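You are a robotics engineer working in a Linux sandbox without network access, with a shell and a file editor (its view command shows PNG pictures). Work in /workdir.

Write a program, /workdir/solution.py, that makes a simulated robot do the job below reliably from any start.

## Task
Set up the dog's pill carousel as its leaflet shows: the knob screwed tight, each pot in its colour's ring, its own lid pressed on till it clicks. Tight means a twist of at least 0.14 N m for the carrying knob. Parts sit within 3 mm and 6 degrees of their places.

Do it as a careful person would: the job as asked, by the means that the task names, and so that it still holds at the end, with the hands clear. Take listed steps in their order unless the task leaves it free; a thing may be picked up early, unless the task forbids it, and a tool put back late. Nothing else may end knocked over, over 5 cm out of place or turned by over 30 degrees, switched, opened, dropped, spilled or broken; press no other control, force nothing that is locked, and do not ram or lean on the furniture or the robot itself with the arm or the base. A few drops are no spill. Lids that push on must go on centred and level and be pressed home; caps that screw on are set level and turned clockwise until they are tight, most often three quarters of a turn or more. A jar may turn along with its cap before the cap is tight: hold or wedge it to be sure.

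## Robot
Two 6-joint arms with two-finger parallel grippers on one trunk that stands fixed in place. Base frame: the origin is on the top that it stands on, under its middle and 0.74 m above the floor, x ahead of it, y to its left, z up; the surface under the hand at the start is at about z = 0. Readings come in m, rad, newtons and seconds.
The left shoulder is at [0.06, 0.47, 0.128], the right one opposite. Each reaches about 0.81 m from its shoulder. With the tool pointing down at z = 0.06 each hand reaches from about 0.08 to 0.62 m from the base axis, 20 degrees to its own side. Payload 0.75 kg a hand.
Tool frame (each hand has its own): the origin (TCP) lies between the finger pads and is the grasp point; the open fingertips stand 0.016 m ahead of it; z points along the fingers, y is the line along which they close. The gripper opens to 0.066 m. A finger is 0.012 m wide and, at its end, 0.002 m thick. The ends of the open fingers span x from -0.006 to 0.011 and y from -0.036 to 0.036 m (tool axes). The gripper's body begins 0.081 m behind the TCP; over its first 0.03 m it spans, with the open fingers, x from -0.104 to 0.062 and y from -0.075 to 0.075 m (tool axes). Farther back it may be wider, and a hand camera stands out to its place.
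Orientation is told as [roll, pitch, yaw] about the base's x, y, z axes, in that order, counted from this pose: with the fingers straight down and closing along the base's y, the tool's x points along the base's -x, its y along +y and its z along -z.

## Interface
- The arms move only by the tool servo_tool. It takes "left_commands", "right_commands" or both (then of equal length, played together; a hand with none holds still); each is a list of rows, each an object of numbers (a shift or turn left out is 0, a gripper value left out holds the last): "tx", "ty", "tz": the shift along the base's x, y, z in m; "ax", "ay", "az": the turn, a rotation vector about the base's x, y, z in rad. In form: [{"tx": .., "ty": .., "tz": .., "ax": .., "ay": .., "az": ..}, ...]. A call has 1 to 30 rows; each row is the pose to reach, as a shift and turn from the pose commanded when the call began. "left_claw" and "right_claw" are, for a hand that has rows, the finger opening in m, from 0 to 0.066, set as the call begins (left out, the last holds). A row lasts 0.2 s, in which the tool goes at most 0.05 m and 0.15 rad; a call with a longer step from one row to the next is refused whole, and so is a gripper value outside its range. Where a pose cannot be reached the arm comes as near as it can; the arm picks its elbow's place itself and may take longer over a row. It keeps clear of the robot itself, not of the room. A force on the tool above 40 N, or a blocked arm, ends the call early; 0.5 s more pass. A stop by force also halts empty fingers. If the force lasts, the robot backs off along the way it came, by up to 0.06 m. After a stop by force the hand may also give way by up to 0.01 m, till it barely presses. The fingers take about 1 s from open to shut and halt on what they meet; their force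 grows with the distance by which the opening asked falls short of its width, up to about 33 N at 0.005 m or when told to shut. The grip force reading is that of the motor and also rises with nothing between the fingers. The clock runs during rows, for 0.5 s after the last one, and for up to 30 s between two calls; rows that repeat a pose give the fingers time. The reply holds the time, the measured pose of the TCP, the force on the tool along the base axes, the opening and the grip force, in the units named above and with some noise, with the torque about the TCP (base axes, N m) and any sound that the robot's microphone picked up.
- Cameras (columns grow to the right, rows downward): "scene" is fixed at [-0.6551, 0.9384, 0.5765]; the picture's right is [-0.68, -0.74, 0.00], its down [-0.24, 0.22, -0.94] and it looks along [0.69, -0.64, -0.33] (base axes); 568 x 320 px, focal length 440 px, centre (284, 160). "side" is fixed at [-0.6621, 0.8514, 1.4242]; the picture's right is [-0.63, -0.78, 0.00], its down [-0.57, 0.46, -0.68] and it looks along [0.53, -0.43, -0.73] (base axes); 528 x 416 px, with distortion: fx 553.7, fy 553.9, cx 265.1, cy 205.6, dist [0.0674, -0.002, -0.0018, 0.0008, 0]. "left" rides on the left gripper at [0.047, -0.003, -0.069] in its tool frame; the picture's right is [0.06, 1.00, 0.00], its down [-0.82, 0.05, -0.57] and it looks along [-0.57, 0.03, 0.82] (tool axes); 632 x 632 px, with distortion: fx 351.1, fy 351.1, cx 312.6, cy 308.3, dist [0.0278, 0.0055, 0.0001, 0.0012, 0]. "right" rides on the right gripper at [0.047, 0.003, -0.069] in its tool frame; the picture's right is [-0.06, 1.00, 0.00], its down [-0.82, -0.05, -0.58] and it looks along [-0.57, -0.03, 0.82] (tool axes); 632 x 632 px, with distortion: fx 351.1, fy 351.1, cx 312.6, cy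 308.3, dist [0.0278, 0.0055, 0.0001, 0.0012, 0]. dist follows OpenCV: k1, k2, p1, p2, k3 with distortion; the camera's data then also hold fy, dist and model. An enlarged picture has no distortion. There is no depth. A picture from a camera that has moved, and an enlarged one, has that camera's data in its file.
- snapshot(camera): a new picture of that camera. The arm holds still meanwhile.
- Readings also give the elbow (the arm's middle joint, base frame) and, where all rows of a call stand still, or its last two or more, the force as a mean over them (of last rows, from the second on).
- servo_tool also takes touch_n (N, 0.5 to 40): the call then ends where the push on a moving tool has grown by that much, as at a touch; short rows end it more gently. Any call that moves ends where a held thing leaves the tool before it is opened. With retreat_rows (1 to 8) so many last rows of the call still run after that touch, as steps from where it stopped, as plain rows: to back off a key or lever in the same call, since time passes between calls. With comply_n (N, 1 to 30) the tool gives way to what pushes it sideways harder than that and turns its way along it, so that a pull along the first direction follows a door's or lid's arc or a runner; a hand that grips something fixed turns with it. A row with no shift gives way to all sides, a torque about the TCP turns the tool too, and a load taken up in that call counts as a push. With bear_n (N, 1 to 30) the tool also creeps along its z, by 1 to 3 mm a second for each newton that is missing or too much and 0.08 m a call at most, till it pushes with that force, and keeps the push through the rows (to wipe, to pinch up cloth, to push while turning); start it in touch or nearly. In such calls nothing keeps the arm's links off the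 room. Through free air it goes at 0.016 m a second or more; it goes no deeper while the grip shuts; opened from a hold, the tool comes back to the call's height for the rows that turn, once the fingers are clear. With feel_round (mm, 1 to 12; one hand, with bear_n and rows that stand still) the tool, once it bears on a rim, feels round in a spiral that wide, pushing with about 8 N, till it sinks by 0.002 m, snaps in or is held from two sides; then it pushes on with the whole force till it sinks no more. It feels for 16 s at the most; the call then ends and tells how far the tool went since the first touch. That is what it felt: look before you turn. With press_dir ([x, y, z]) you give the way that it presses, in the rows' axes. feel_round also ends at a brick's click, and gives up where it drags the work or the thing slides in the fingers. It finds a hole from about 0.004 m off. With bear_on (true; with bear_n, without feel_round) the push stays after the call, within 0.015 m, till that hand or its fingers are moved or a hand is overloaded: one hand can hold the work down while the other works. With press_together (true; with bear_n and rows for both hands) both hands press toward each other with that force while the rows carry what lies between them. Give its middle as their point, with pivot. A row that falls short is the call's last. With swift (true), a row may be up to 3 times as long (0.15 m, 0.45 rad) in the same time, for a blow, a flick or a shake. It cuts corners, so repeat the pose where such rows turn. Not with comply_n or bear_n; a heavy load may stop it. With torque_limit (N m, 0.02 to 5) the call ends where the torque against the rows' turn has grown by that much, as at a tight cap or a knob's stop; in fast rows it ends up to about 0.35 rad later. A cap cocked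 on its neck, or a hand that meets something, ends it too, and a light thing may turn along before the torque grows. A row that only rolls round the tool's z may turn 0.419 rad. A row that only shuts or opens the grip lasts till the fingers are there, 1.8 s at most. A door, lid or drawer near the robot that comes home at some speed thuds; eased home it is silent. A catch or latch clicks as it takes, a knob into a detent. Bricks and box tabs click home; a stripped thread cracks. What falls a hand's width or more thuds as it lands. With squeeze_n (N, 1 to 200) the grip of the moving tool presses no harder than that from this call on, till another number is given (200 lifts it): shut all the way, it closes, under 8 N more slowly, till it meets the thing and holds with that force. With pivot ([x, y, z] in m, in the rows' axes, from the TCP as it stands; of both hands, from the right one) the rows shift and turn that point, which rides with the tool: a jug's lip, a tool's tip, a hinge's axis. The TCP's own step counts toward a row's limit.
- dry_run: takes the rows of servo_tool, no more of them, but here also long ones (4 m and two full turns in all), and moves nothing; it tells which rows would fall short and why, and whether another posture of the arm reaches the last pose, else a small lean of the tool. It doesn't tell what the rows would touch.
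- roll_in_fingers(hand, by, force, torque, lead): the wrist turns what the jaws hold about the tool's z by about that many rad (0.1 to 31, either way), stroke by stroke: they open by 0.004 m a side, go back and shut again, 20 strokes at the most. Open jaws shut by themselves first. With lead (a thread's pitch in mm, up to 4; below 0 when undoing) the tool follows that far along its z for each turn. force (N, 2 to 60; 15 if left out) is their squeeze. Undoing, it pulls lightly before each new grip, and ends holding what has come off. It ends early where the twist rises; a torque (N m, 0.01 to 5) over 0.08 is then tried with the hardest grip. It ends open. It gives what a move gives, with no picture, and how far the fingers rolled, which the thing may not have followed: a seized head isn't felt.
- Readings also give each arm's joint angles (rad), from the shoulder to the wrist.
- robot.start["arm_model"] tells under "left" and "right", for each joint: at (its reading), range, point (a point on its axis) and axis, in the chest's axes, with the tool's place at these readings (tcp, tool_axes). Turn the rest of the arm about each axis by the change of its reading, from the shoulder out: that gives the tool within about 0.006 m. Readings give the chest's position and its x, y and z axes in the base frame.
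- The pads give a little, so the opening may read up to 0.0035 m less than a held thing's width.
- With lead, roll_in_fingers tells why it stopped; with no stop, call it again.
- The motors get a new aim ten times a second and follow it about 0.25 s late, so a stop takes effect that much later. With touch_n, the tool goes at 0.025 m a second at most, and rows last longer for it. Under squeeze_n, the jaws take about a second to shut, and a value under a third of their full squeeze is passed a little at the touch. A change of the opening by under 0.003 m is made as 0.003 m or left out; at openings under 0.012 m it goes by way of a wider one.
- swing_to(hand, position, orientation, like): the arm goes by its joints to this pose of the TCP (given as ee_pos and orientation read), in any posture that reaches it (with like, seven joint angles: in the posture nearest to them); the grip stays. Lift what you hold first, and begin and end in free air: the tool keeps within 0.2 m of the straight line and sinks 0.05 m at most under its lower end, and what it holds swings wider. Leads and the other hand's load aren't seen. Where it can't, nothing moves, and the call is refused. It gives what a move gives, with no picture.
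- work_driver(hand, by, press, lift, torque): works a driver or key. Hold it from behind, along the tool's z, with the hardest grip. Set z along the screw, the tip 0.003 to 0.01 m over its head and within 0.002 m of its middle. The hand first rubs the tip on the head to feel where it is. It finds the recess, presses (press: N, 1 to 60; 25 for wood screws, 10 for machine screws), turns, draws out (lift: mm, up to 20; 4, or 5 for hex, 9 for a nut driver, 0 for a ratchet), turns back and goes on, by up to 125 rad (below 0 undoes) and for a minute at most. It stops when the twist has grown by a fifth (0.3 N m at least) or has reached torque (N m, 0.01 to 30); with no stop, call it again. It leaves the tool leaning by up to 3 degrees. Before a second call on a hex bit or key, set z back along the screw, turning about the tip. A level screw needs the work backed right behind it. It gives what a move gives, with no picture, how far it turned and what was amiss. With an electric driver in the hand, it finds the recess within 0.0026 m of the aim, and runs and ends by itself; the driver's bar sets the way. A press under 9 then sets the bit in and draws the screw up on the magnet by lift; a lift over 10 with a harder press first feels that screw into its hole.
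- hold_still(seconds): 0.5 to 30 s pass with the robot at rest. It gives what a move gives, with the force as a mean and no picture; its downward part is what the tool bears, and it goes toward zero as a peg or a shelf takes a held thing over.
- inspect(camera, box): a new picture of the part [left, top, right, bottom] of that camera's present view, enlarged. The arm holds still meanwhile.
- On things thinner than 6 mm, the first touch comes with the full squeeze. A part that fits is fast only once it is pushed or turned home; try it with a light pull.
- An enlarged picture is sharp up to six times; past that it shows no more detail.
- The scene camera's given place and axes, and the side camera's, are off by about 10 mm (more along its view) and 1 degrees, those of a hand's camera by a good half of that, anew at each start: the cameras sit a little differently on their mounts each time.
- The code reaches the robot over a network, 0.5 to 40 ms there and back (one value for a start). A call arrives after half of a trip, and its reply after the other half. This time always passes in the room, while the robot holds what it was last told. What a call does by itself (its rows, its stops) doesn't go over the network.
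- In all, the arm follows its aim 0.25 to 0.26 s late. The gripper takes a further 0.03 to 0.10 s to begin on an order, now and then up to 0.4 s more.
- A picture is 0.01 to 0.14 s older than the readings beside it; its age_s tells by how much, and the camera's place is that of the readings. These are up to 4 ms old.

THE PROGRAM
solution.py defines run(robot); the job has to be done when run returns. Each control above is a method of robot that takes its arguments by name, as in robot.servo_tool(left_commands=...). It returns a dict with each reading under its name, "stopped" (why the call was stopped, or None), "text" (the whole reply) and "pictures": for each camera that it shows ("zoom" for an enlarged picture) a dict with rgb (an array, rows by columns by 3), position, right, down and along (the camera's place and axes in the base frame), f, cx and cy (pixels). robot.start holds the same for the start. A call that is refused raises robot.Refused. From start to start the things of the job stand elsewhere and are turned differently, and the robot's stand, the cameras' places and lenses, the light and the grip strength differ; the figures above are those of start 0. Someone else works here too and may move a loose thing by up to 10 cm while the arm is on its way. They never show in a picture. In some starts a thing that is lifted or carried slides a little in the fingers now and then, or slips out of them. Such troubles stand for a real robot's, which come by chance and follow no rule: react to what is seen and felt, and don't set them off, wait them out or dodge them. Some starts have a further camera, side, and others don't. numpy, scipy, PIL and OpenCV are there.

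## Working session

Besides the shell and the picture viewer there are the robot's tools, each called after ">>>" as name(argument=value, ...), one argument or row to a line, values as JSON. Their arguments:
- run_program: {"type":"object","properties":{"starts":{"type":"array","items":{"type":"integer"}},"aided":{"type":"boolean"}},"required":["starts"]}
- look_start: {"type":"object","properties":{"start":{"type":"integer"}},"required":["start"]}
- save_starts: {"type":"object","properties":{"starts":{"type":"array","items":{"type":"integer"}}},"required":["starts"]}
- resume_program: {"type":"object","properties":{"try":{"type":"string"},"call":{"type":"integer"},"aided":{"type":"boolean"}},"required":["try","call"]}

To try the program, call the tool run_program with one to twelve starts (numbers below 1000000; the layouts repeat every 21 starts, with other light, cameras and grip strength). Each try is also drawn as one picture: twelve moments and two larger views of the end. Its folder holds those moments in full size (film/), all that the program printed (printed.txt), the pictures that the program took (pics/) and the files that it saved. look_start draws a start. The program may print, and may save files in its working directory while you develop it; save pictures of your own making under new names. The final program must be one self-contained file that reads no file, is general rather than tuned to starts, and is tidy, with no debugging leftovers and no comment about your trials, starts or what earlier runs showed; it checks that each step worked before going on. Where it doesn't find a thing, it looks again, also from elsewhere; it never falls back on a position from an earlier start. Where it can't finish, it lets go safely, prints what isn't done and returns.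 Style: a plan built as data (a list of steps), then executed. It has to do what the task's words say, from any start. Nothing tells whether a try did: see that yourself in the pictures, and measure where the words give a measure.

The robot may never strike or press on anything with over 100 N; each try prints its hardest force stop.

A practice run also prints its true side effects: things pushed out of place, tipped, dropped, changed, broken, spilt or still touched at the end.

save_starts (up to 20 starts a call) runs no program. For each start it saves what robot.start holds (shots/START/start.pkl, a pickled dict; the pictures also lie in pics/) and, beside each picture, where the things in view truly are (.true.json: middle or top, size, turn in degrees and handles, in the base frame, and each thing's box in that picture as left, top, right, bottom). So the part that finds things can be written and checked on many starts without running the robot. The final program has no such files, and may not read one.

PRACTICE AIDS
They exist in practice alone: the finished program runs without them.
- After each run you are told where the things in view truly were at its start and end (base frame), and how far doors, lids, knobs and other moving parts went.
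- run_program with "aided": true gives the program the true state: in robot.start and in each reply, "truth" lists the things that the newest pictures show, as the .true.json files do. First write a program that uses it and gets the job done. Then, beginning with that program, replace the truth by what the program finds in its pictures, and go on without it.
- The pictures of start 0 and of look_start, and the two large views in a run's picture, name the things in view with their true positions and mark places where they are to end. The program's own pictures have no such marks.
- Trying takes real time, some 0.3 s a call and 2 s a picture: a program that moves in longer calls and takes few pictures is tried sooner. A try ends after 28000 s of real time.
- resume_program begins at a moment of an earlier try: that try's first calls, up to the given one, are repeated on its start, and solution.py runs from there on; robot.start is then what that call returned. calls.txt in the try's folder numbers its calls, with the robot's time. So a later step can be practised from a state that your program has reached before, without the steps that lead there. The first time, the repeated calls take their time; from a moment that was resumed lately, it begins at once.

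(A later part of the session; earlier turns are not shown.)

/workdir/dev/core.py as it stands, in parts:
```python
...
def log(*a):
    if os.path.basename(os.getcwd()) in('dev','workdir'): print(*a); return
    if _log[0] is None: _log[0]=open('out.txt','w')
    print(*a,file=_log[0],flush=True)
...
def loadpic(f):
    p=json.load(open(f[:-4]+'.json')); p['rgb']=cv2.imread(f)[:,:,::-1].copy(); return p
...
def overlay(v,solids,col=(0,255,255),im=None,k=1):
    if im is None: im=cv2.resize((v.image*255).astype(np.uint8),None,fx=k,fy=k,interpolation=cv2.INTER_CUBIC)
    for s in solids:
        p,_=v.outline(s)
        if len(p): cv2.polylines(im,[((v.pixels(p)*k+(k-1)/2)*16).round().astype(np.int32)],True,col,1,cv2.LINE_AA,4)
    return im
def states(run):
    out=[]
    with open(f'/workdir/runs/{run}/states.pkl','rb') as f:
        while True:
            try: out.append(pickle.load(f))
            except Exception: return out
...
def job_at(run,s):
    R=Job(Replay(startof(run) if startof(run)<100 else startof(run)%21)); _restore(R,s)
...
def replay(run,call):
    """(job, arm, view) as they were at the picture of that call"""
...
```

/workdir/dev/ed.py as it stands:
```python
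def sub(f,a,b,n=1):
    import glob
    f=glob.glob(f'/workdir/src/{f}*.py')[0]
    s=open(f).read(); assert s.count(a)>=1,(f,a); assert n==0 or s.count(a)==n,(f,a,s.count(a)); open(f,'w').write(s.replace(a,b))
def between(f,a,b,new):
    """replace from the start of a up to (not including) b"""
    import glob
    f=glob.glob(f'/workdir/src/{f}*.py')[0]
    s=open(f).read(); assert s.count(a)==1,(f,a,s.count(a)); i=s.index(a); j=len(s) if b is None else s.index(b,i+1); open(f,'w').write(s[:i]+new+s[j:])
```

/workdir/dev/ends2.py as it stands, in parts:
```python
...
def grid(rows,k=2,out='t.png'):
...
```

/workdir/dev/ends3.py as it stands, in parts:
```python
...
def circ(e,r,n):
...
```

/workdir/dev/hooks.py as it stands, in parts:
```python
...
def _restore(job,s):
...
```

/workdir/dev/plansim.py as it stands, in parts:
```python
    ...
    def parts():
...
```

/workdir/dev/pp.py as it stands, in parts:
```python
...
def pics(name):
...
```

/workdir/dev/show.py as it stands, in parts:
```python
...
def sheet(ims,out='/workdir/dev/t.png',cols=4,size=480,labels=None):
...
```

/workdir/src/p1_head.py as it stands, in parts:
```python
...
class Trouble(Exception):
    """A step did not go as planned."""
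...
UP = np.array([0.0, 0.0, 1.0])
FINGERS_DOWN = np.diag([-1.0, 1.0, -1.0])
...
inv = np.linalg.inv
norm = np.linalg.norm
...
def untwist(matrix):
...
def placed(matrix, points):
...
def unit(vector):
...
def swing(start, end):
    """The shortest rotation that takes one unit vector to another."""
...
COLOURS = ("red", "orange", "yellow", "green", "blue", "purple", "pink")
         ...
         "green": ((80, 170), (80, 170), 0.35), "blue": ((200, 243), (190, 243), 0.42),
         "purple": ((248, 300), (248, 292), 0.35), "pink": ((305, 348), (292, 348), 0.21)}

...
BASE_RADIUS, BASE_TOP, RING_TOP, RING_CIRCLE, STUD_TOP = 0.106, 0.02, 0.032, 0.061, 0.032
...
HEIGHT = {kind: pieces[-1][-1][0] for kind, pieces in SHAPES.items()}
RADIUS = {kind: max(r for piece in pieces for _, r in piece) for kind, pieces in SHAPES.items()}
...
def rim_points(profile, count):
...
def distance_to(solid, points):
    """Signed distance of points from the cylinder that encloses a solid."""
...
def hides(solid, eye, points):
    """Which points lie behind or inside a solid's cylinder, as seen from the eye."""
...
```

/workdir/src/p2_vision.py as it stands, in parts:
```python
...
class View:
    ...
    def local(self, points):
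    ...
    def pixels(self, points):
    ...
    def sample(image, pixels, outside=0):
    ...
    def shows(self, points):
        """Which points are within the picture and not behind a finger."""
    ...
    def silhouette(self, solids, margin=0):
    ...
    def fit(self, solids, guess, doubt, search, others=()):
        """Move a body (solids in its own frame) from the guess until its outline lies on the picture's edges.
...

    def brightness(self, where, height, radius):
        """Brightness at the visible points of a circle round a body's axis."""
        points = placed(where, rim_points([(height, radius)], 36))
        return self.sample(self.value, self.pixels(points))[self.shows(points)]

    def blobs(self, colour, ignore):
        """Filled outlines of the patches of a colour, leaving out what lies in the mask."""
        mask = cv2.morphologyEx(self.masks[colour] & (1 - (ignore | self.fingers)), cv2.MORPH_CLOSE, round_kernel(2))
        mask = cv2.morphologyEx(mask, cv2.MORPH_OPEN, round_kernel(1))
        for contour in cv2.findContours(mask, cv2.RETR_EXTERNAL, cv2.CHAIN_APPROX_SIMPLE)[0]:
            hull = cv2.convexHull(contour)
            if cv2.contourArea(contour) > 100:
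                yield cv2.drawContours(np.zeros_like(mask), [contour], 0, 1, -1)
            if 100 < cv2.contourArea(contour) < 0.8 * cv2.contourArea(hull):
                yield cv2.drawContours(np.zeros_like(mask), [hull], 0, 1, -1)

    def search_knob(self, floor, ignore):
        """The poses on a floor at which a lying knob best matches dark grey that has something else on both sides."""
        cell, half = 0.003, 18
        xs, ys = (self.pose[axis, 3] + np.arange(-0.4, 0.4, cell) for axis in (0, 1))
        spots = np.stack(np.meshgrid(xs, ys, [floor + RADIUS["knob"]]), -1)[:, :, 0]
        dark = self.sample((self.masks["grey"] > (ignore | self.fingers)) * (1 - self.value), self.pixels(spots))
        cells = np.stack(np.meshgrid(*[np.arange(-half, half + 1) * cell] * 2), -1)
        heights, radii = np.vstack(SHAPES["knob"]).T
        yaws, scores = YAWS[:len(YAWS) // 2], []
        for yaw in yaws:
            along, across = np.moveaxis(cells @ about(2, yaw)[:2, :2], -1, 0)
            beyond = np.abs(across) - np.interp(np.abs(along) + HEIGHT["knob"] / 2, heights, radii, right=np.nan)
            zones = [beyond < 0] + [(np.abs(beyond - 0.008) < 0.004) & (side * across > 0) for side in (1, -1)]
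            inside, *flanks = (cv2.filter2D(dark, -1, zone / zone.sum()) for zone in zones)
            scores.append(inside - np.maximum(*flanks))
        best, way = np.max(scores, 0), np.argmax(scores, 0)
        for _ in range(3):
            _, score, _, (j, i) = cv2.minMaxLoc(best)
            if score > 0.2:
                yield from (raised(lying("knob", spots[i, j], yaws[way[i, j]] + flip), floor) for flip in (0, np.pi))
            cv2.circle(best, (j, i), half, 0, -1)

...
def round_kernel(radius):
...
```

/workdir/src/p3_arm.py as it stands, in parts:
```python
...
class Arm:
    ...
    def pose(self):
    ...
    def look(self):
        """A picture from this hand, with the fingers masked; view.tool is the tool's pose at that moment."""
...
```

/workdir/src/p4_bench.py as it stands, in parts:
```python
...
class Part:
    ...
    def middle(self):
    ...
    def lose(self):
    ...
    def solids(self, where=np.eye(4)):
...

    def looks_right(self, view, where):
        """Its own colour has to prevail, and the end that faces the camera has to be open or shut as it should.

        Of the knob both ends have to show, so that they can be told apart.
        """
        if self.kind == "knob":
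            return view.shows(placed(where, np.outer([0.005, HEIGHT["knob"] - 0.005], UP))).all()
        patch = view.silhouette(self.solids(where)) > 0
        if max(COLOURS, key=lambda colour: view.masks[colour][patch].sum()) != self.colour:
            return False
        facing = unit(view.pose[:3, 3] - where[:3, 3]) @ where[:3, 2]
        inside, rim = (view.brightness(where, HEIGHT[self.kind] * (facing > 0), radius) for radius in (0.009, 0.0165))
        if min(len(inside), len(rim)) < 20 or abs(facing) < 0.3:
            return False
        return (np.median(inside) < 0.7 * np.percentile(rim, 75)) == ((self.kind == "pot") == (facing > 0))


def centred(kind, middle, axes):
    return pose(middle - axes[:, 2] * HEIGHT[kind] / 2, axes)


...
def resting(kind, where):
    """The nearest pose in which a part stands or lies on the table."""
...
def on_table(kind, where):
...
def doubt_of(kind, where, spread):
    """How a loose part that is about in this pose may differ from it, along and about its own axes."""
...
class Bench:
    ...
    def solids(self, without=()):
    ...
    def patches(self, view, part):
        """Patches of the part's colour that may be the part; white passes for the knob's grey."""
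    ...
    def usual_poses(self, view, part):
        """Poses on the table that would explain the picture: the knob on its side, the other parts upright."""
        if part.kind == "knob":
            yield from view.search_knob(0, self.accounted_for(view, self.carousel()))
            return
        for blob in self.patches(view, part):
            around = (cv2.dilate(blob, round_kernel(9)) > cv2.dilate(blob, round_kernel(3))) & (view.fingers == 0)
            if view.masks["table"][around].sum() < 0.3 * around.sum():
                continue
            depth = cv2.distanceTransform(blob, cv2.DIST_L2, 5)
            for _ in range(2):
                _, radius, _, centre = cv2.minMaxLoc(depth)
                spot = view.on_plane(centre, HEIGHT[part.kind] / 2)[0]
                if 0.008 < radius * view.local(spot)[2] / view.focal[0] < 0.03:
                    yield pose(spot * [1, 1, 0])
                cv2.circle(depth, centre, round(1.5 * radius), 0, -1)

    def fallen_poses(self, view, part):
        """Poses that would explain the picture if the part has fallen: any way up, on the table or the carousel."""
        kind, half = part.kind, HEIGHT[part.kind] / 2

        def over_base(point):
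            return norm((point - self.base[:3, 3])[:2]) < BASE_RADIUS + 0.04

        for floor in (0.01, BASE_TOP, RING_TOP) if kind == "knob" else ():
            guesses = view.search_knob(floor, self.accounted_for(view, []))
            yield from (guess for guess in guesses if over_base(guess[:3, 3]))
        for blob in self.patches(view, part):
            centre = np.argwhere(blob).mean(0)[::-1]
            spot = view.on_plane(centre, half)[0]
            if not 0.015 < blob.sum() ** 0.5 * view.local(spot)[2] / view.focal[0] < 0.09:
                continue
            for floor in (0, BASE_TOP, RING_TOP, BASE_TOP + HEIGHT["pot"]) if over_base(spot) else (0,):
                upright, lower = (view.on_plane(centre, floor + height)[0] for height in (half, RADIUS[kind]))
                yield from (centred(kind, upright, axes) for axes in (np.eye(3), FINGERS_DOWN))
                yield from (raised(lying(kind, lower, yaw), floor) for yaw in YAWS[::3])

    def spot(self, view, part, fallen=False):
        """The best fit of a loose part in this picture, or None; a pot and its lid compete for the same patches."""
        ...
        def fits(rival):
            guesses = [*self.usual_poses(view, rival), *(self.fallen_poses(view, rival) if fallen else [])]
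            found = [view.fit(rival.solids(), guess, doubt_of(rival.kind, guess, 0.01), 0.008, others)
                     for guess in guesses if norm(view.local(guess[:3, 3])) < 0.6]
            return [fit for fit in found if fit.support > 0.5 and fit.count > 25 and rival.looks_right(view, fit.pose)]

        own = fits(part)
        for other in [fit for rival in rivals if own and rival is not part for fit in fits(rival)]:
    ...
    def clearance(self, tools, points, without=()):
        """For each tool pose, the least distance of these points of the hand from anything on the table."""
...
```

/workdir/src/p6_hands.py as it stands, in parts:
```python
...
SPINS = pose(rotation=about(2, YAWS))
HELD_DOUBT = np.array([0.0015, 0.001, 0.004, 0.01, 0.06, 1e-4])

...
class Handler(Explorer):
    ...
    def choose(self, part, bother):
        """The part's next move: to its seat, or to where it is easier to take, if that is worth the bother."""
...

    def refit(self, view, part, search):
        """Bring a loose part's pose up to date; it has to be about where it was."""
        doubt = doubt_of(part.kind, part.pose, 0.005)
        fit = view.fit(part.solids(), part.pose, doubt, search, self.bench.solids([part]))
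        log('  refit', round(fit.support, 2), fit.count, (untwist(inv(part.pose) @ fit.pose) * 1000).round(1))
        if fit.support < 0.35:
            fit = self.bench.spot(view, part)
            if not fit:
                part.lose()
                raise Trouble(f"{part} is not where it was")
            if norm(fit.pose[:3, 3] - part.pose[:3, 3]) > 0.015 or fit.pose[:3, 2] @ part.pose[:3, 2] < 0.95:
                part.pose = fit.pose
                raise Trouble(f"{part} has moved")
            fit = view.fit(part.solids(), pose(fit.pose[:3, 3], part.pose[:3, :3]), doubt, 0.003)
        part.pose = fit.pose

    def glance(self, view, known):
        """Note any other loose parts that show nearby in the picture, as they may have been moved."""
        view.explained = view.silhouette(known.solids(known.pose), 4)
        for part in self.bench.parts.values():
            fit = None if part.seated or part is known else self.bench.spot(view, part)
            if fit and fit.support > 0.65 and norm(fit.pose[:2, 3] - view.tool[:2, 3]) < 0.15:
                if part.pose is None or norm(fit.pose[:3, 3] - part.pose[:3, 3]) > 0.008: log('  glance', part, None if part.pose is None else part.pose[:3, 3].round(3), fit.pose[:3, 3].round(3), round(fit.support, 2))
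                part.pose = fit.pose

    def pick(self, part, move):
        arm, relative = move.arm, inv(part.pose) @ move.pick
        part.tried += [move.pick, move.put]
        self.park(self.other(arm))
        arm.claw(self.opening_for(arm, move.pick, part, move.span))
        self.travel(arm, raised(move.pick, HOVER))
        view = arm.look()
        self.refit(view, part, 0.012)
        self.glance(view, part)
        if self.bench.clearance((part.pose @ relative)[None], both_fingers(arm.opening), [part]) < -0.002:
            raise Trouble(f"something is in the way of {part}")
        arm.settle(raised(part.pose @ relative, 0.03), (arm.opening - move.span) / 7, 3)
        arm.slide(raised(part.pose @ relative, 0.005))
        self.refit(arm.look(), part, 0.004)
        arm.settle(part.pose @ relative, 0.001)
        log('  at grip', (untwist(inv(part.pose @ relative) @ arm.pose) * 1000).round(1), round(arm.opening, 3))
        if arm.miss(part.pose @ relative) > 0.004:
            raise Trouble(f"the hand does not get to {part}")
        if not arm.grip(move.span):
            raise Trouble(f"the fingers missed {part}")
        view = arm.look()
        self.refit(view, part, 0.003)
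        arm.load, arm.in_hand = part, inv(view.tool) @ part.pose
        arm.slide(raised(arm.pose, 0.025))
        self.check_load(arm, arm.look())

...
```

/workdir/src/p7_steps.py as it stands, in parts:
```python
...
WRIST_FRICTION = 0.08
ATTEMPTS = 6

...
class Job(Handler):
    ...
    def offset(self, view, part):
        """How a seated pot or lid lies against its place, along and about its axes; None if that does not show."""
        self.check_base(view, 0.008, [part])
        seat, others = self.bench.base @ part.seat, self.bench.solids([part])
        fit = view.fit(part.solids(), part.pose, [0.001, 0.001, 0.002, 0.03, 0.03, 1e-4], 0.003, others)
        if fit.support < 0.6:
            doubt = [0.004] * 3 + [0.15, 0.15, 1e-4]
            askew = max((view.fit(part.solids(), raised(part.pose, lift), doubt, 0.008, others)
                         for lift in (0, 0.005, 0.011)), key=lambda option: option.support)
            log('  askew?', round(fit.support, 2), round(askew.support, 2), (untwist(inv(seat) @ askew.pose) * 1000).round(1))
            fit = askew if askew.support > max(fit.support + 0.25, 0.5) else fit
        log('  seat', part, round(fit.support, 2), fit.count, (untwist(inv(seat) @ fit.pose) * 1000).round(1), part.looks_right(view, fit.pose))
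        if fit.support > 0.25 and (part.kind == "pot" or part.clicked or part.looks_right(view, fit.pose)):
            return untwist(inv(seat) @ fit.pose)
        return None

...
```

```bash
cd /workdir/dev; cat > ends5.py <<'E'
from ends3 import *
L=[e for e in E if e['kind']=='pot' and abs(e['facing'])>.3]
for e in L:
    i,vi=circ(e,.0103,36); o,vo=circ(e,.0164,36)
    e['r']=np.median(i.max(1)[vi])/np.percentile(o.max(1)[vo],75) if min(vi.sum(),vo.sum())>=20 else np.nan
L=[e for e in L if e['r']>0]
for lo,hi in((0,.15),(.15,.25),(.25,.35),(.35,.6)):
    for tag in('034','035'):
        x=[e['r'] for e in L if lo<e['d']<hi and e['run'][:3]==tag]; print(lo,tag,len(x),np.histogram(x,[0,.3,.4,.5,.6,.65,.7,.75,.8,.85,.9,2])[0])
L=sorted([e for e in L if e['r']>.66],key=lambda e:e['r']); print(len(L)); L=L[::max(1,len(L)//160+1)]
rows=[L[i:i+20] for i in range(0,len(L),20)]; print([round(float(r[0]['r']),3) for r in rows]); grid(rows,1.5)
print([(e['run'][3:],e['n'],e['colour'],round(e['d'],2),round(float(e['r']),2)) for e in L if e['d']<.15])
E
python ends5.py 2>/dev/null
```

```text
0 034 631 [284 282  54  10   1   0   0   0   0   0   0]
0 035 679 [320 273  43   8   4   6   5   0   4   2  14]
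0.15 034 616 [374 154  52  31   2   2   1   0   0   0   0]
0.15 035 810 [486 191  84  34   8   2   1   0   0   0   4]
0.25 034 78 [17 22 15 11  8  3  2  0  0  0  0]
0.25 035 163 [45 56 29 18  4  3  4  2  0  0  2]
0.35 034 179 [66 52 31 23  1  2  2  1  0  1  0]
0.35 035 197 [57 53 44 27  5  3  4  2  1  0  1]
70
[0.663, 0.704, 0.788, 0.992]
[('_start16', 406, 'pink', np.float64(0.11), 0.66), ('_start16', 349, 'pink', np.float64(0.15), 0.68), ('_start16', 368, 'pink', np.float64(0.15), 0.68), ('_start16', 357, 'pink', np.float64(0.11), 0.68), ('_start16', 359, 'pink', np.float64(0.11), 0.69), ('_start16', 352, 'pink', np.float64(0.12), 0.69), ('_start10', 392, 'orange', np.float64(0.12), 0.7), ('_start2', 289, 'purple', np.float64(0.09), 0.72), ('_start11', 344, 'pink', np.float64(0.09), 0.73), ('_start2', 603, 'red', np.float64(0.11), 0.74), ('_start10', 419, 'orange', np.float64(0.1), 0.75), ('_start16', 414, 'pink', np.float64(0.1), 0.82), ('_start16', 371, 'pink', np.float64(0.11), 0.82), ('_start11', 361, 'pink', np.float64(0.11), 0.83), ('_start11', 359, 'pink', np.float64(0.11), 0.83), ('_start16', 411, 'pink', np.float64(0.1), 0.87), ('_start6', 315, 'purple', np.float64(0.1), 0.89), ('_start16', 378, 'pink', np.float64(0.11), 0.91), ('_start16', 338, 'pink', np.float64(0.09), 0.92), ('_start11', 363, 'pink', np.float64(0.11), 0.93), ('_start16', 333, 'pink', np.float64(0.1), 0.93), ('_start11', 302, 'pink', np.float64(0.13), 0.96), ('_start11', 354, 'pink', np.float64(0.11), 0.97), ('_start15', 444, 'yellow', np.float64(0.1), 0.97), ('_start16', 330, 'pink', np.float64(0.13), 0.97), ('_start15', 446, 'yellow', np.float64(0.1), 0.99), ('_start15', 439, 'yellow', np.float64(0.11), 1.0), ('_start11', 375, 'pink', np.float64(0.15), 1.01), ('_start11', 342, 'pink', np.float64(0.09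), 1.01), ('_start16', 376, 'pink', np.float64(0.11), 1.04), ('_start11', 337, 'pink', np.float64(0.1), 1.06)]
```

View /workdir/dev/t.png

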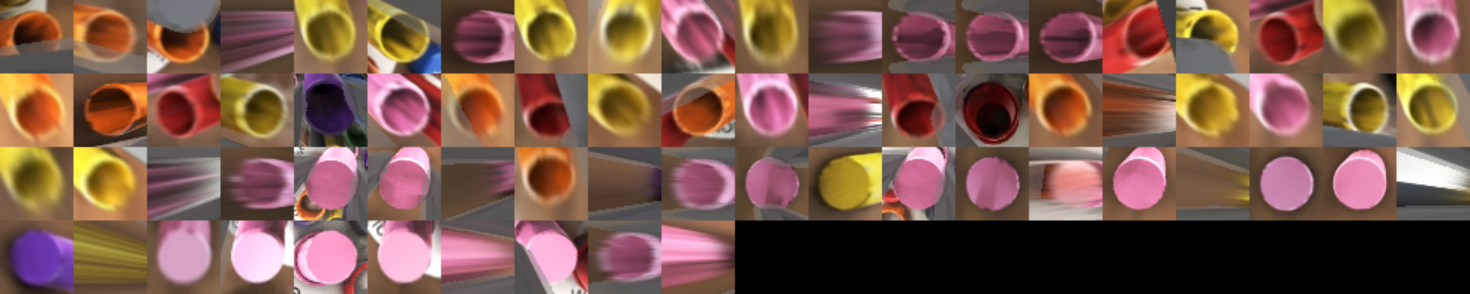

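```bash
cd /workdir/dev; OMP_NUM_THREADS=1 python recall.py pot,lid,knob > recall_before.txt; tail -5 recall_before.txt; python - <<'E'
from ed import *
sub('p1','"pink": ((305, 348), (292, 348), 0.21)','"pink": ((305, 356), (292, 356), 0.21)')
between('p2','    def brightness(self','    def blobs(','''    def brightness(self, face, radius, others):
        """Brightness at the visible points of a circle on a face."""
        points = placed(face, rim_points([(0, radius)], 36))
        hidden = [hides(other, self.pose[:3, 3], points) for other in others]
        return self.sample(self.value, self.pixels(points))[~np.any([~self.shows(points), *hidden], 0)]

    def strokes(self, face):
        """The contrast of thin lines, such as letters, in the middle of a face; a shadow's edge has none."""
        grid = np.stack(np.meshgrid(*[np.linspace(-0.009, 0.009, 19)] * 2, [0.0]), -1)[:, :, 0]
        grey = self.sample(self.image, self.pixels(placed(face, grid))).mean(2)
        filled, cleared = (cv2.morphologyEx(grey, way, np.ones((5, 5))) for way in (cv2.MORPH_CLOSE, cv2.MORPH_OPEN))
        return (filled - cleared).mean()

''')
between('p4','    def looks_right(self','def centred(','''    def right_way_round(self, view, where, others):
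        """Whether the end that faces the camera is open or shut as it should be; None if that does not show.

        An open end is darker than its rim. So may a lid's top be in the hand's shadow, but that bears the day's name.
        """
        top = (view.pose[:3, 3] - where[:3, 3]) @ where[:3, 2] > 0
        face = where @ pose(UP * HEIGHT[self.kind] * top)
        sight = view.pose[:3, 3] - face[:3, 3]
        inside, rim = (view.brightness(face, RADIUS[self.kind] - inset, others) for inset in (0.0077, 0.0016))
        if self.kind == "knob" or min(len(inside), len(rim)) < 20 or unit(sight) @ face[:3, 2] * (2 * top - 1) < 0.3:
            return None
        if self.kind == "lid" and norm(sight) < 0.18:
            return (view.strokes(face) > 0.13 * np.percentile(rim, 75)) == top
        return (np.median(inside) < 0.78 * np.percentile(rim, 75)) == ((self.kind == "pot") == top)

    def looks_right(self, view, where, others):
        """Its own colour has to prevail, and it has to be the right way round; of the knob both ends have to show."""
        if self.kind == "knob":
            return view.shows(placed(where, np.outer([0.005, HEIGHT["knob"] - 0.005], UP))).all()
        patch = view.silhouette(self.solids(where)) > 0
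        colour = max(COLOURS, key=lambda name: view.masks[name][patch].sum())
        return colour == self.colour and self.right_way_round(view, where, others)


''')
sub('p4','''            return [fit for fit in found if fit.support > 0.5 and fit.count > 25 and rival.looks_right(view, fit.pose)]
''','''            return [fit for fit in found
                    if fit.support > 0.5 and fit.count > 25 and rival.looks_right(view, fit.pose, others)]
''')
sub('p7','part.looks_right(view, fit.pose)','part.looks_right(view, fit.pose, others)',2)
E
cat > ends6.py <<'E'
import core,collections
from core import *
from ends2 import E
import pp
from multiprocessing import Pool
core.log=lambda *a:None
H={'035_start1':('blue',498),'035_start2':('purple',671),'035_start6':('purple',610),'035_start9':('pink',650),'035_start10':('orange',722),'035_start15':('orange',712),'035_start16':('yellow',835),'035_start17':('purple',575)}
def one(run):
    S={s[0]:s for s in states(run) if s[1] in('left','right')}; files={n:f for n,t,f in pp.pics(run)[1]}; R=None; last=None; out=[]
    for e in [e for e in E if e['run']==run and e['pose'][2,2]>.8]:
        n,side,s=S[e['n']]
        if R is None: R=job_at(run,s)
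        if last!=n: core._restore(R,s); arm=R.arms[side=='right']; arm.robot.pic=loadpic(files[n]); v=arm.look(); last=n
        p=R.bench.parts[e['kind'],e['colour']]; O=R.bench.solids([p]); c,m=H.get(run,(None,0))
        face=e['pose']@pose(UP*HEIGHT[p.kind]); rim=v.brightness(face,RADIUS[p.kind]-.0016,O)
        out.append(dict(run=run,n=n,kind=p.kind,colour=p.colour,d=norm(v.local(face[:3,3])),seated=e['seated'],held=e['held'],wrong=p.kind=='lid' and p.colour==c and n>=m,ok=p.right_way_round(v,e['pose'],O),look=p.looks_right(v,e['pose'],O),st=v.strokes(face)/np.percentile(rim,75) if len(rim) else np.nan,rgb=e['rgb'],vis=e['vis']))
    return out
if __name__=='__main__':
    pickle.dump(sum(Pool(2).map(one,sorted({e['run'] for e in E})),[]),open('ends6.pkl','wb'))
E
time OMP_NUM_THREADS=1 python ends6.py; cat > ends7.py <<'E'
import pickle,numpy as np,collections
from ends2 import grid
L=pickle.load(open('ends6.pkl','rb'))
for kind in('lid','pot'):
  for wrong in(0,1):
    for lo,hi in((0,.14),(.14,.18),(.18,.3),(.3,.6)):
        x=[e for e in L if e['kind']==kind and e['wrong']==wrong and lo<e['d']<hi]
        st=[e['st'] for e in x if e['ok'] is not None]
        if st: print(kind,wrong,lo,dict(collections.Counter(str(e['ok']) for e in x)),'look',sum(bool(e['look']) for e in x),np.nanpercentile(st,[0,1,5,50,95,99,100]).round(2))
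bad=[e for e in L if e['ok'] is not None and e['ok']==e['wrong']]
print([(e['run'][3:],e['n'],e['kind'],e['colour'],round(float(e['d']),2)) for e in bad]); grid([bad[i:i+15] for i in range(0,len(bad),15)],2)
E
python ends7.py
```

```text
FALSE 030_start50 76 ('lid', 'red') 0.486 0.53 0.0
FALSE 034_start108 64 ('knob', 'grey') 0.076 0.59 0.58
FALSE 034_start119 92 ('lid', 'yellow') 0.518 0.6 0.0
('lid', 'red') 90/90 +25; ('lid', 'orange') 76/76 +28; ('lid', 'blue') 81/81 +27; ('knob', 'grey') 71/72 +4; ('pot', 'blue') 74/74 +33; ('lid', 'green') 75/76 +15; ('lid', 'pink') 93/93 +11; ('pot', 'red') 107/107 +36; ('pot', 'yellow') 90/90 +39; ('pot', 'green') 79/85 +36; ('pot', 'pink') 90/93 +31; ('lid', 'yellow') 84/84 +21; ('lid', 'purple') 76/77 +24; ('pot', 'purple') 95/96 +32; ('pot', 'orange') 72/72 +38; 
time 0.059
lid 0 0 {'True': 1496, 'None': 87, 'False': 18} look 1493 [0.02 0.13 0.17 0.34 0.56 0.64 0.76]
lid 0 0.14 {'True': 977, 'None': 218, 'False': 33} look 975 [0.07 0.1  0.14 0.25 0.44 0.48 0.55]
lid 0 0.18 {'True': 696, 'None': 184, 'False': 6} look 695 [0.03 0.07 0.11 0.21 0.38 0.42 0.47]
lid 0 0.3 {'True': 561, 'None': 95, 'False': 3} look 559 [0.01 0.01 0.03 0.09 0.26 0.32 0.38]
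lid 1 0 {'False': 248} look 0 [0.01 0.01 0.01 0.02 0.04 0.05 0.05]
lid 1 0.14 {'False': 2} look 0 [0.01 0.01 0.01 0.01 0.01 0.01 0.01]
lid 1 0.18 {'False': 9, 'None': 1} look 0 [0.01 0.01 0.01 0.02 0.03 0.03 0.03]
lid 1 0.3 {'False': 12} look 0 [0.01 0.01 0.01 0.02 0.02 0.02 0.02]
pot 0 0 {'True': 1837, 'None': 160, 'False': 6} look 1836 [0.   0.01 0.01 0.02 0.04 0.05 0.08]
pot 0 0.14 {'True': 611, 'None': 67, 'False': 3} look 609 [0.   0.01 0.01 0.02 0.03 0.06 0.11]
pot 0 0.18 {'True': 361, 'None': 91, 'False': 1} look 354 [0.   0.01 0.01 0.02 0.05 0.08 0.11]
pot 0 0.3 {'True': 368, 'None': 112, 'False': 3} look 368 [0.   0.   0.01 0.01 0.03 0.03 0.04]
[('_start107', 729, 'lid', 'pink', 0.15), ('_start107', 735, 'lid', 'yellow', 0.15), ('_start107', 735, 'lid', 'green', 0.19), ('_start110', 161, 'pot', 'orange', 0.43), ('_start110', 679, 'lid', 'orange', 0.18), ('_start115', 131, 'pot', 'yellow', 0.54), ('_start115', 618, 'lid', 'orange', 0.08), ('_start115', 620, 'lid', 'orange', 0.08), ('_start115', 671, 'lid', 'orange', 0.15), ('_start115', 707, 'lid', 'yellow', 0.15), ('_start115', 768, 'lid', 'orange', 0.15), ('_start117', 735, 'lid', 'pink', 0.16), ('_start117', 747, 'lid', 'yellow', 0.16), ('_start119', 648, 'lid', 'orange', 0.09), ('_start119', 650, 'lid', 'orange', 0.09), ('_start119', 652, 'lid', 'orange', 0.1), ('_start119', 654, 'lid', 'orange', 0.09), ('_start119', 705, 'lid', 'orange', 0.16), ('_start119', 729, 'lid', 'orange', 0.18), ('_start119', 753, 'lid', 'yellow', 0.16), ('_start119', 767, 'lid', 'pink', 0.18), ('_start119', 792, 'lid', 'pink', 0.16), ('_start122', 651, 'lid', 'orange', 0.09), ('_start122', 788, 'lid', 'yellow', 0.15), ('_start123', 808, 'lid', 'green', 0.19), ('_start124', 866, 'lid', 'orange', 0.16), ('_start124', 899, 'lid', 'yellow',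 0.16), ('_start124', 914, 'lid', 'orange', 0.15), ('_start124', 916, 'lid', 'yellow', 0.16), ('_start10', 586, 'lid', 'blue', 0.27), ('_start10', 699, 'lid', 'orange', 0.12), ('_start10', 702, 'lid', 'orange', 0.09), ('_start10', 707, 'lid', 'orange', 0.08), ('_start11', 344, 'lid', 'red', 0.14), ('_start11', 351, 'pot', 'pink', 0.12), ('_start11', 354, 'pot', 'pink', 0.08), ('_start11', 359, 'pot', 'pink', 0.08), ('_start11', 361, 'pot', 'pink', 0.08), ('_start11', 363, 'pot', 'pink', 0.08), ('_start11', 375, 'pot', 'pink', 0.12), ('_start11', 544, 'pot', 'pink', 0.16), ('_start11', 555, 'pot', 'pink', 0.17), ('_start11', 582, 'pot', 'pink', 0.15), ('_start11', 859, 'lid', 'red', 0.17), ('_start13', 785, 'lid', 'green', 0.1), ('_start13', 788, 'lid', 'green', 0.1), ('_start14', 778, 'lid', 'orange', 0.08), ('_start15', 690, 'lid', 'orange', 0.13), ('_start15', 693, 'lid', 'orange', 0.1), ('_start15', 699, 'lid', 'orange', 0.09), ('_start15', 1039, 'lid', 'yellow', 0.16), ('_start16', 765, 'lid', 'pink', 0.16), ('_start16', 850, 'lid', 'red', 0.18), ('_start16', 858, 'lid', 'red', 0.18), ('_start16', 869, 'lid', 'red', 0.18), ('_start16', 878, 'lid', 'red', 0.18), ('_start16', 1172, 'lid', 'pink', 0.16), ('_start16', 1176, 'lid', 'pink', 0.16), ('_start17', 844, 'lid', 'orange', 0.16), ('_start17', 890, 'lid', 'yellow', 0.15), ('_start2', 112, 'lid', 'green', 0.29), ('_start2', 880, 'lid', 'green', 0.33), ('_start4', 233, 'pot', 'yellow', 0.42), ('_start4', 742, 'lid', 'red', 0.17), ('_start4', 815, 'lid', 'green', 0.19), ('_start4', 817, 'lid', 'orange', 0.16), ('_start6', 124, 'lid', 'green', 0.36), ('_start6', 956, 'lid', 'orange', 0.17), ('_start9', 62, 'lid', 'red', 0.41), ('_start9', 353, 'pot', 'red', 0.25), ('_start9', 596, 'lid', 'red', 0.18), ('_start9', 649,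 'lid', 'pink', 0.14), ('_start9', 1185, 'lid', 'orange', 0.16)]
real	2m27.616s
user	4m38.674s
sys	0m5.363s
```

View /workdir/dev/t.png

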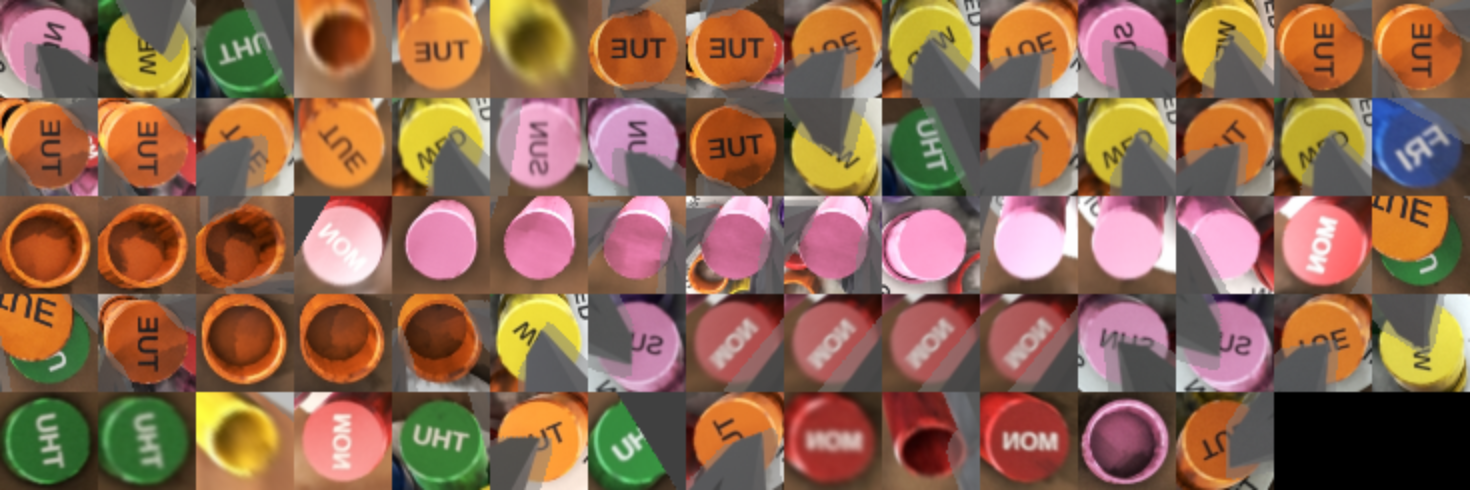

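```bash
cd /workdir/dev; python - <<'E'
from ed import *
between('p4','''        if self.kind == "lid" and norm(sight)''','    def looks_right(','''        bright, lid = np.percentile(rim, 75), self.kind == "lid"
        shut = np.median(inside) > 0.8 * bright or (lid and view.strokes(face) > 0.07 * bright)
        return bool(shut == (lid == top))

''')
between('p4','''        for blob in self.patches(view, part):
            around =''','''            depth = cv2.distanceTransform''','''        for blob in filter(view.amid_table, self.patches(view, part)):
''')
sub('p4','''            for floor in (0, BASE_TOP, RING_TOP, BASE_TOP + HEIGHT["pot"]) if over_base(spot) else (0,):
''','''            floors = [0, BASE_TOP, RING_TOP, BASE_TOP + HEIGHT["pot"]]
            for floor in floors if over_base(spot) else floors[:1] if view.amid_table(blob) else []:
''')
sub('p2','''    def search_knob(self''','''    def amid_table(self, blob):
        """Whether table shows round a patch, as it does not round the leaflet's drawings."""
        around = (cv2.dilate(blob, round_kernel(9)) > cv2.dilate(blob, round_kernel(3))) & (self.fingers == 0)
        return self.masks["table"][around].sum() >= 0.3 * around.sum()

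    def search_knob(self''')
E
OMP_NUM_THREADS=1 python ends6.py; python ends7.py | cut -c1-1500; OMP_NUM_THREADS=1 python recall.py pot,lid,knob > recall_after.txt; grep -c FALSE recall_before.txt; cat recall_after.txt
```

```text
lid 0 0 {'True': 1508, 'None': 87, 'False': 6} look 1503 [0.02 0.13 0.17 0.34 0.56 0.64 0.76]
lid 0 0.14 {'True': 1010, 'None': 218} look 1008 [0.07 0.1  0.14 0.25 0.44 0.48 0.55]
lid 0 0.18 {'True': 702, 'None': 184} look 701 [0.03 0.07 0.11 0.21 0.38 0.42 0.47]
lid 0 0.3 {'True': 563, 'None': 95, 'False': 1} look 561 [0.01 0.01 0.03 0.09 0.26 0.32 0.38]
lid 1 0 {'False': 248} look 0 [0.01 0.01 0.01 0.02 0.04 0.05 0.05]
lid 1 0.14 {'False': 2} look 0 [0.01 0.01 0.01 0.01 0.01 0.01 0.01]
lid 1 0.18 {'False': 9, 'None': 1} look 0 [0.01 0.01 0.01 0.02 0.03 0.03 0.03]
lid 1 0.3 {'False': 12} look 0 [0.01 0.01 0.01 0.02 0.02 0.02 0.02]
pot 0 0 {'True': 1839, 'None': 160, 'False': 4} look 1838 [0.   0.01 0.01 0.02 0.04 0.05 0.08]
pot 0 0.14 {'True': 611, 'None': 67, 'False': 3} look 609 [0.   0.01 0.01 0.02 0.03 0.06 0.11]
pot 0 0.18 {'True': 362, 'None': 91} look 355 [0.   0.01 0.01 0.02 0.05 0.08 0.11]
pot 0 0.3 {'True': 370, 'None': 112, 'False': 1} look 370 [0.   0.   0.01 0.01 0.03 0.03 0.04]
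[('_start110', 161, 'pot', 'orange', 0.43), ('_start10', 699, 'lid', 'orange', 0.12), ('_start10', 702, 'lid', 'orange', 0.09), ('_start10', 707, 'lid', 'orange', 0.08), ('_start11', 351, 'pot', 'pink', 0.12), ('_start11', 354, 'pot', 'pink', 0.08), ('_start11', 363, 'pot', 'pink', 0.08), ('_start11', 375, 'pot', 'pink', 0.12), ('_start11', 544, 'pot', 'pink', 0.16), ('_start11', 555, 'pot', 'pink', 0.17), ('_start11', 582, 'pot', 'pink', 0.15), ('_start15', 690, 'lid', 'orange', 0.13), ('_start15', 693, 'lid', 'orange', 0.1), ('_start9', 62, 'lid', 'red', 0.41), ('_start9', 649, 'lid', 'pink', 0.14)]
3
FALSE 030_start50 76 ('lid', 'red') 0.486 0.53 0.0
FALSE 030_start55 78 ('lid', 'blue') 0.485 0.52 1.0
FALSE 030_start57 76 ('lid', 'purple') 0.602 0.55 0.0
FALSE 033_start68 75 ('lid', 'yellow') 0.385 0.59 0.0
FALSE 034_start108 64 ('knob', 'grey') 0.076 0.59 0.58
FALSE 034_start112 79 ('lid', 'purple') 0.438 0.56 1.0
FALSE 034_start119 92 ('lid', 'yellow') 0.518 0.6 0.0
('lid', 'red') 90/90 +25; ('lid', 'orange') 76/76 +27; ('lid', 'blue') 81/81 +28; ('knob', 'grey') 71/72 +4; ('pot', 'blue') 74/74 +33; ('lid', 'green') 75/76 +15; ('lid', 'pink') 93/93 +12; ('pot', 'red') 107/107 +36; ('pot', 'yellow') 90/90 +39; ('pot', 'green') 79/85 +36; ('pot', 'pink') 93/93 +36; ('lid', 'yellow') 84/84 +21; ('lid', 'purple') 76/77 +24; ('pot', 'purple') 95/96 +32; ('pot', 'orange') 72/72 +38; 
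time 0.045
```

```bash
cd /workdir/dev; cat > fl.py <<'E'
import core
from core import *
from show import sheet
core.log=lambda *a:None
ims=[]
for l in open('recall_after.txt'):
    if not l.startswith('FALSE'): continue
    w=l.replace("('",'').replace("',",'').replace("')",'').replace("'",'').split(); R,arm,v=replay(w[1],int(w[2])); p=R.bench.parts[w[3],w[4]]
    f=R.bench.spot(v,p); im=cv2.copyMakeBorder(overlay(v,p.solids(f.pose)),80,80,80,80,0); x,y=v.pixels(f.pose[None,:3,3])[0].astype(int)+80
    ims.append(im[max(y-70,0):y+70,max(x-70,0):x+70]); print(w[1:5],f.count,f.pose[:3,3].round(3))
sheet(ims,cols=4,size=300)
E
python fl.py
```

```text
['030_start50', '76', 'lid', 'red'] 36 [0.249 0.261 0.   ]
['030_start55', '78', 'lid', 'blue'] 29 [0.21 0.04 0.  ]
['030_start57', '76', 'lid', 'purple'] 33 [0.445 0.192 0.   ]
['033_start68', '75', 'lid', 'yellow'] 27 [0.432 0.176 0.   ]
['034_start108', '64', 'knob', 'grey'] 58 [ 0.194 -0.497  0.018]
['034_start112', '79', 'lid', 'purple'] 27 [ 0.188  0.197 -0.   ]
['034_start119', '92', 'lid', 'yellow'] 35 [ 0.104  0.196 -0.   ]
```

View /workdir/dev/t.png

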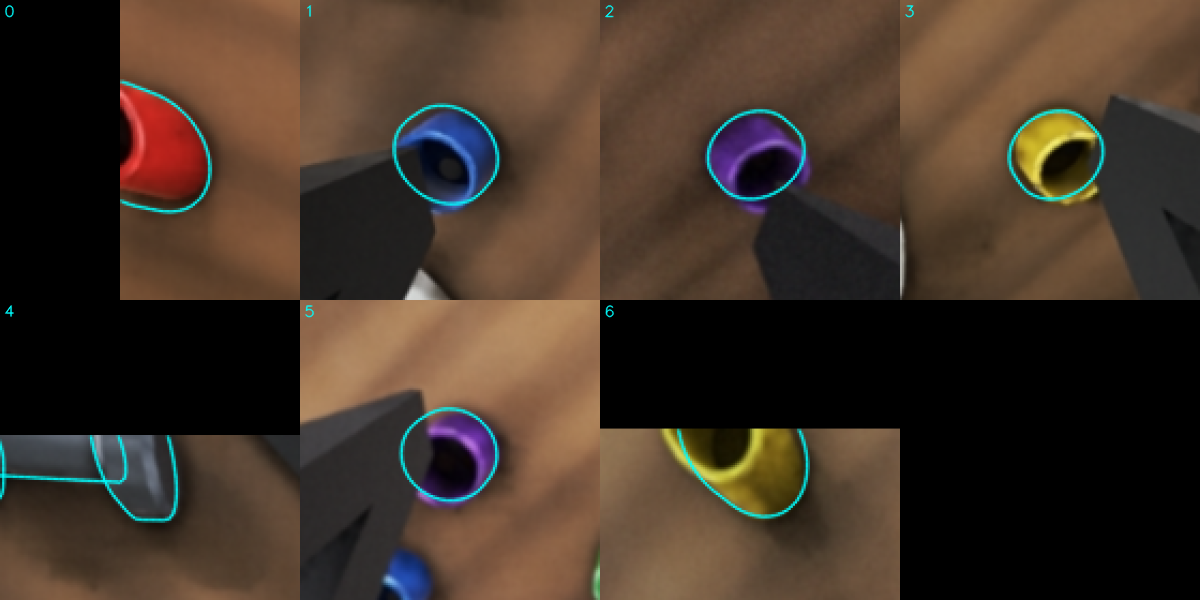

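```bash
cd /workdir/dev; python - <<'E'
from ed import *
between('p6','    def refit(self','    def glance(','''    def refit(self, view, part, search):
        """Bring a loose part's pose up to date; it has to be about where it was."""
        before, others = part.pose, self.bench.solids([part])
        fit = view.fit(part.solids(), before, doubt_of(part.kind, before, 0.005), search, others)
        log('  refit', round(fit.support, 2), fit.count, (untwist(inv(part.pose) @ fit.pose) * 1000).round(1))
        if fit.support < 0.7:
            askew = view.fit(part.solids(), before, ASKEW_DOUBT, 0.012, others)
            log('  askew?', round(askew.support, 2), (untwist(inv(part.pose) @ askew.pose) * 1000).round(1))
            fit = askew if askew.support > max(fit.support + 0.25, 0.6) else fit
        if fit.support < 0.35:
            fit = self.bench.spot(view, part, fallen=True)
        if not fit:
            part.lose()
            raise Trouble(f"{part} is not where it was")
        part.pose = pose(fit.pose[:3, 3], swing(before[:3, 2], fit.pose[:3, 2]) @ before[:3, :3])
        if norm(part.pose[:3, 3] - before[:3, 3]) > 0.02 or part.pose[:3, 2] @ before[:3, 2] < 0.95:
            log('  now', part.middle.round(3), part.pose[:3, 2].round(2), round(fit.support, 2))
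            raise Trouble(f"{part} has moved")

''')
sub('p6','''        self.glance(view, part)
        if self.bench.clearance((part.pose''','''        self.glance(view, part)
        if part.right_way_round(view, part.pose, self.bench.solids([part])) is False:
            part.pose = part.pose @ pose(UP * HEIGHT[part.kind], FINGERS_DOWN)
            raise Trouble(f"{part} is the other way round")
        if self.bench.clearance((part.pose''')
sub('p6','''HELD_DOUBT = np''','''ASKEW_DOUBT = [0.006] * 3 + [0.2, 0.2, 1e-4]
HELD_DOUBT = np''')
sub('p7','ATTEMPTS = 6','ATTEMPTS = 9')
E
cat > flip.py <<'E'
"""plan the turning of upside-down lids, at the lid stage of real runs"""
import core,sys,collections
from core import *
core.log=lambda *a:None
g=np.random.default_rng(int(sys.argv[2]) if len(sys.argv)>2 else 0); kind=sys.argv[1]; tot=collections.Counter()
for run in sorted(os.path.basename(r) for r in glob.glob('/workdir/runs/034_*')):
    S=[s for s in states(run) if s[1].startswith('press' if kind=='lid' else 'seat')]
    for s in S[::2]:
        R=job_at(run,s[2]); B=R.bench; p=B.parts[kind,s[1].split()[2]]
        if p.pose is None or p.seated: continue
        while True:
            m=p.middle+(B.base[:3,3]-p.middle)*g.random()**2+g.normal(0,.02,3); m[2]=HEIGHT[kind]/2
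            if min(distance_to(x,m) for x in B.solids([p])+B.fixtures)>.023: break
        p.pose=centred(kind,m,FINGERS_DOWN); seq=[]
        for bother in(.8,2,4,8,16):
            if on_table(kind,p.pose): p.pose=resting(kind,p.pose)
            mv=R.choose(p,bother)
            if not mv.arm: seq.append('NONE'); break
            seq.append('%s%.2f/%.1f'%(mv.arm.side[0],np.arccos(np.clip(-mv.pick[:3,2]@p.pose[:3,2],-1,1)),mv.cost))
            if mv.seating: break
            p.pose=mv.put@inv(mv.pick)@p.pose
        tot[len(seq) if mv.seating else 'fail']+=1
        if not mv.seating or len(seq)>3 or len(sys.argv)>3: print(run,m.round(2),seq)
print(tot)
E
OMP_NUM_THREADS=1 python flip.py lid 0 v
```

```text
034_start107 [ 0.34 -0.56  0.01] ['r2.26/0.9', 'r0.90/1.1', 'r0.00/0.5']
034_start107 [ 0.34 -0.32  0.01] ['r2.26/0.9', 'r0.60/1.3', 'r0.00/0.5']
034_start107 [ 0.39 -0.36  0.01] ['r2.26/1.0', 'r1.57/0.1', 'r0.60/4.1', 'r0.00/0.6']
034_start107 [ 0.45 -0.39  0.01] ['r2.26/0.9', 'r0.60/1.3', 'r0.00/2.0']
034_start108 [ 0.14 -0.2   0.01] ['r2.26/1.0', 'r0.90/0.9', 'r0.00/0.5']
034_start108 [ 0.41 -0.17  0.01] ['r2.26/0.9', 'r0.90/0.8', 'l0.00/0.7']
034_start108 [ 0.52 -0.09  0.01] ['r2.26/0.9', 'r0.90/0.9', 'r0.00/0.5']
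034_start108 [ 0.45 -0.37  0.01] ['r2.26/0.9', 'r0.90/0.9', 'r0.00/1.9']
034_start110 [ 0.41 -0.09  0.01] ['r2.26/0.9', 'r0.90/0.8', 'l0.00/0.6']
034_start110 [ 0.06 -0.11  0.01] ['l2.26/0.9', 'l0.90/0.9', 'l0.08/0.9']
034_start110 [ 0.21 -0.13  0.01] ['l2.26/0.9', 'l0.90/0.8', 'r0.00/0.6']
034_start110 [ 0.33 -0.13  0.01] ['r2.26/0.9', 'r0.90/0.8', 'l0.00/2.0']
034_start112 [ 0.38 -0.13  0.01] ['r2.26/0.9', 'r0.90/0.8', 'l0.00/0.5']
034_start112 [ 0.28 -0.3   0.01] ['r2.26/1.0', 'r0.60/3.1', 'r0.00/0.6']
034_start112 [ 0.16 -0.21  0.01] ['r2.26/1.0', 'r0.60/1.3', 'r0.00/0.5']
034_start112 [ 0.25 -0.19  0.01] ['r2.26/0.9', 'r0.90/1.5', 'r0.00/1.9']
034_start115 [ 0.18 -0.22  0.01] ['r2.26/1.0', 'r0.90/1.1', 'l0.00/0.4']
034_start115 [ 0.07 -0.33  0.01] ['r2.26/1.9', 'r0.90/0.9', 'r0.00/0.4']
034_start115 [ 0.25 -0.26  0.01] ['r2.26/1.0', 'r0.90/0.9', 'r0.00/0.4']
034_start115 [ 0.36 -0.24  0.01] ['r2.26/0.9', 'r0.60/2.5', 'r0.00/0.5']
034_start116 [ 0.31 -0.19  0.01] ['r2.26/0.9', 'r0.60/1.3', 'r0.00/0.5']
034_start116 [ 0.4  -0.41  0.01] ['r2.26/0.9', 'r0.90/0.8', 'l0.24/1.2']
034_start116 [ 0.26 -0.2   0.01] ['r2.26/0.9', 'r0.90/0.9', 'r0.00/0.6']
034_start116 [ 0.16 -0.21  0.01] ['r2.26/1.0', 'r1.57/0.1', 'r0.90/0.8', 'r0.00/1.9']
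034_start117 [0.38 0.05 0.01] ['l2.26/0.9', 'l0.90/0.9', 'l0.00/0.5']
034_start117 [ 0.35 -0.39  0.01] ['r2.26/0.9', 'r0.90/0.9', 'r0.00/0.7']
034_start117 [ 0.45 -0.23  0.01] ['r2.26/1.0', 'r0.90/0.9', 'r0.00/0.5']
034_start117 [ 0.3  -0.35  0.01] ['r2.26/1.0', 'r0.90/1.3', 'r0.00/1.9']
034_start118 [ 0.4  -0.4   0.01] ['r2.26/0.9', 'r0.90/0.9', 'r0.00/0.5']
034_start118 [ 0.19 -0.31  0.01] ['r2.26/1.1', 'r0.90/0.9', 'r0.00/0.6']
034_start118 [ 0.13 -0.59  0.01] ['NONE']
034_start118 [ 0.23 -0.35  0.01] ['r2.26/1.0', 'r0.60/1.3', 'r0.00/1.9']
034_start119 [0.21 0.08 0.01] ['r2.26/0.9', 'r0.60/1.3', 'l0.08/1.0']
034_start119 [ 0.33 -0.1   0.01] ['r2.26/2.1', 'r0.60/1.3', 'r0.00/0.6']
034_start119 [ 0.06 -0.31  0.01] ['r2.26/1.0', 'r1.57/0.1', 'r0.90/0.8', 'r0.48/2.8']
034_start119 [ 0.29 -0.37  0.01] ['r2.26/1.0', 'r0.90/0.8', 'l0.00/1.9']
034_start122 [ 0.43 -0.17  0.01] ['r2.26/0.9', 'r1.57/0.1', 'r0.90/0.9', 'r0.16/1.4']
034_start122 [ 0.24 -0.25  0.01] ['r2.26/0.9', 'r1.57/0.1', 'l1.57/0.1', 'l0.90/0.9', 'l0.00/0.6']
034_start122 [ 0.21 -0.36  0.01] ['r2.26/1.0', 'r0.60/2.3', 'r0.00/0.5']
034_start122 [ 0.13 -0.18  0.01] ['r2.26/0.9', 'r0.90/3.4', 'r0.24/1.2']
034_start123 [ 0.34 -0.25  0.01] ['r2.26/1.0', 'r0.60/1.3', 'r0.00/0.5']
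034_start123 [ 0.38 -0.37  0.01] ['r2.26/0.9', 'r0.90/1.3', 'r0.00/0.7']
034_start123 [ 0.29 -0.04  0.01] ['l2.26/0.9', 'l0.90/0.8', 'r0.16/1.8']
034_start123 [ 0.27 -0.3   0.01] ['r2.26/1.0', 'r0.90/0.9', 'r0.00/2.0']
034_start124 [ 0.34 -0.02  0.01] ['r2.26/0.9', 'r0.90/0.9', 'r0.32/2.5']
034_start124 [ 0.07 -0.17  0.01] ['r2.26/0.9', 'r0.90/0.8', 'l0.00/0.5']
034_start124 [0.26 0.09 0.01] ['l2.26/0.9', 'l0.90/0.9', 'l0.00/1.2']
034_start124 [ 0.22 -0.26  0.01] ['r2.26/1.0', 'r0.90/0.9', 'r0.00/0.6']
034_start124 [ 0.12 -0.24  0.01] ['r2.26/1.0', 'r0.90/1.3', 'r0.00/1.9']
Counter({3: 43, 4: 4, 'fail': 1, 5: 1})
```

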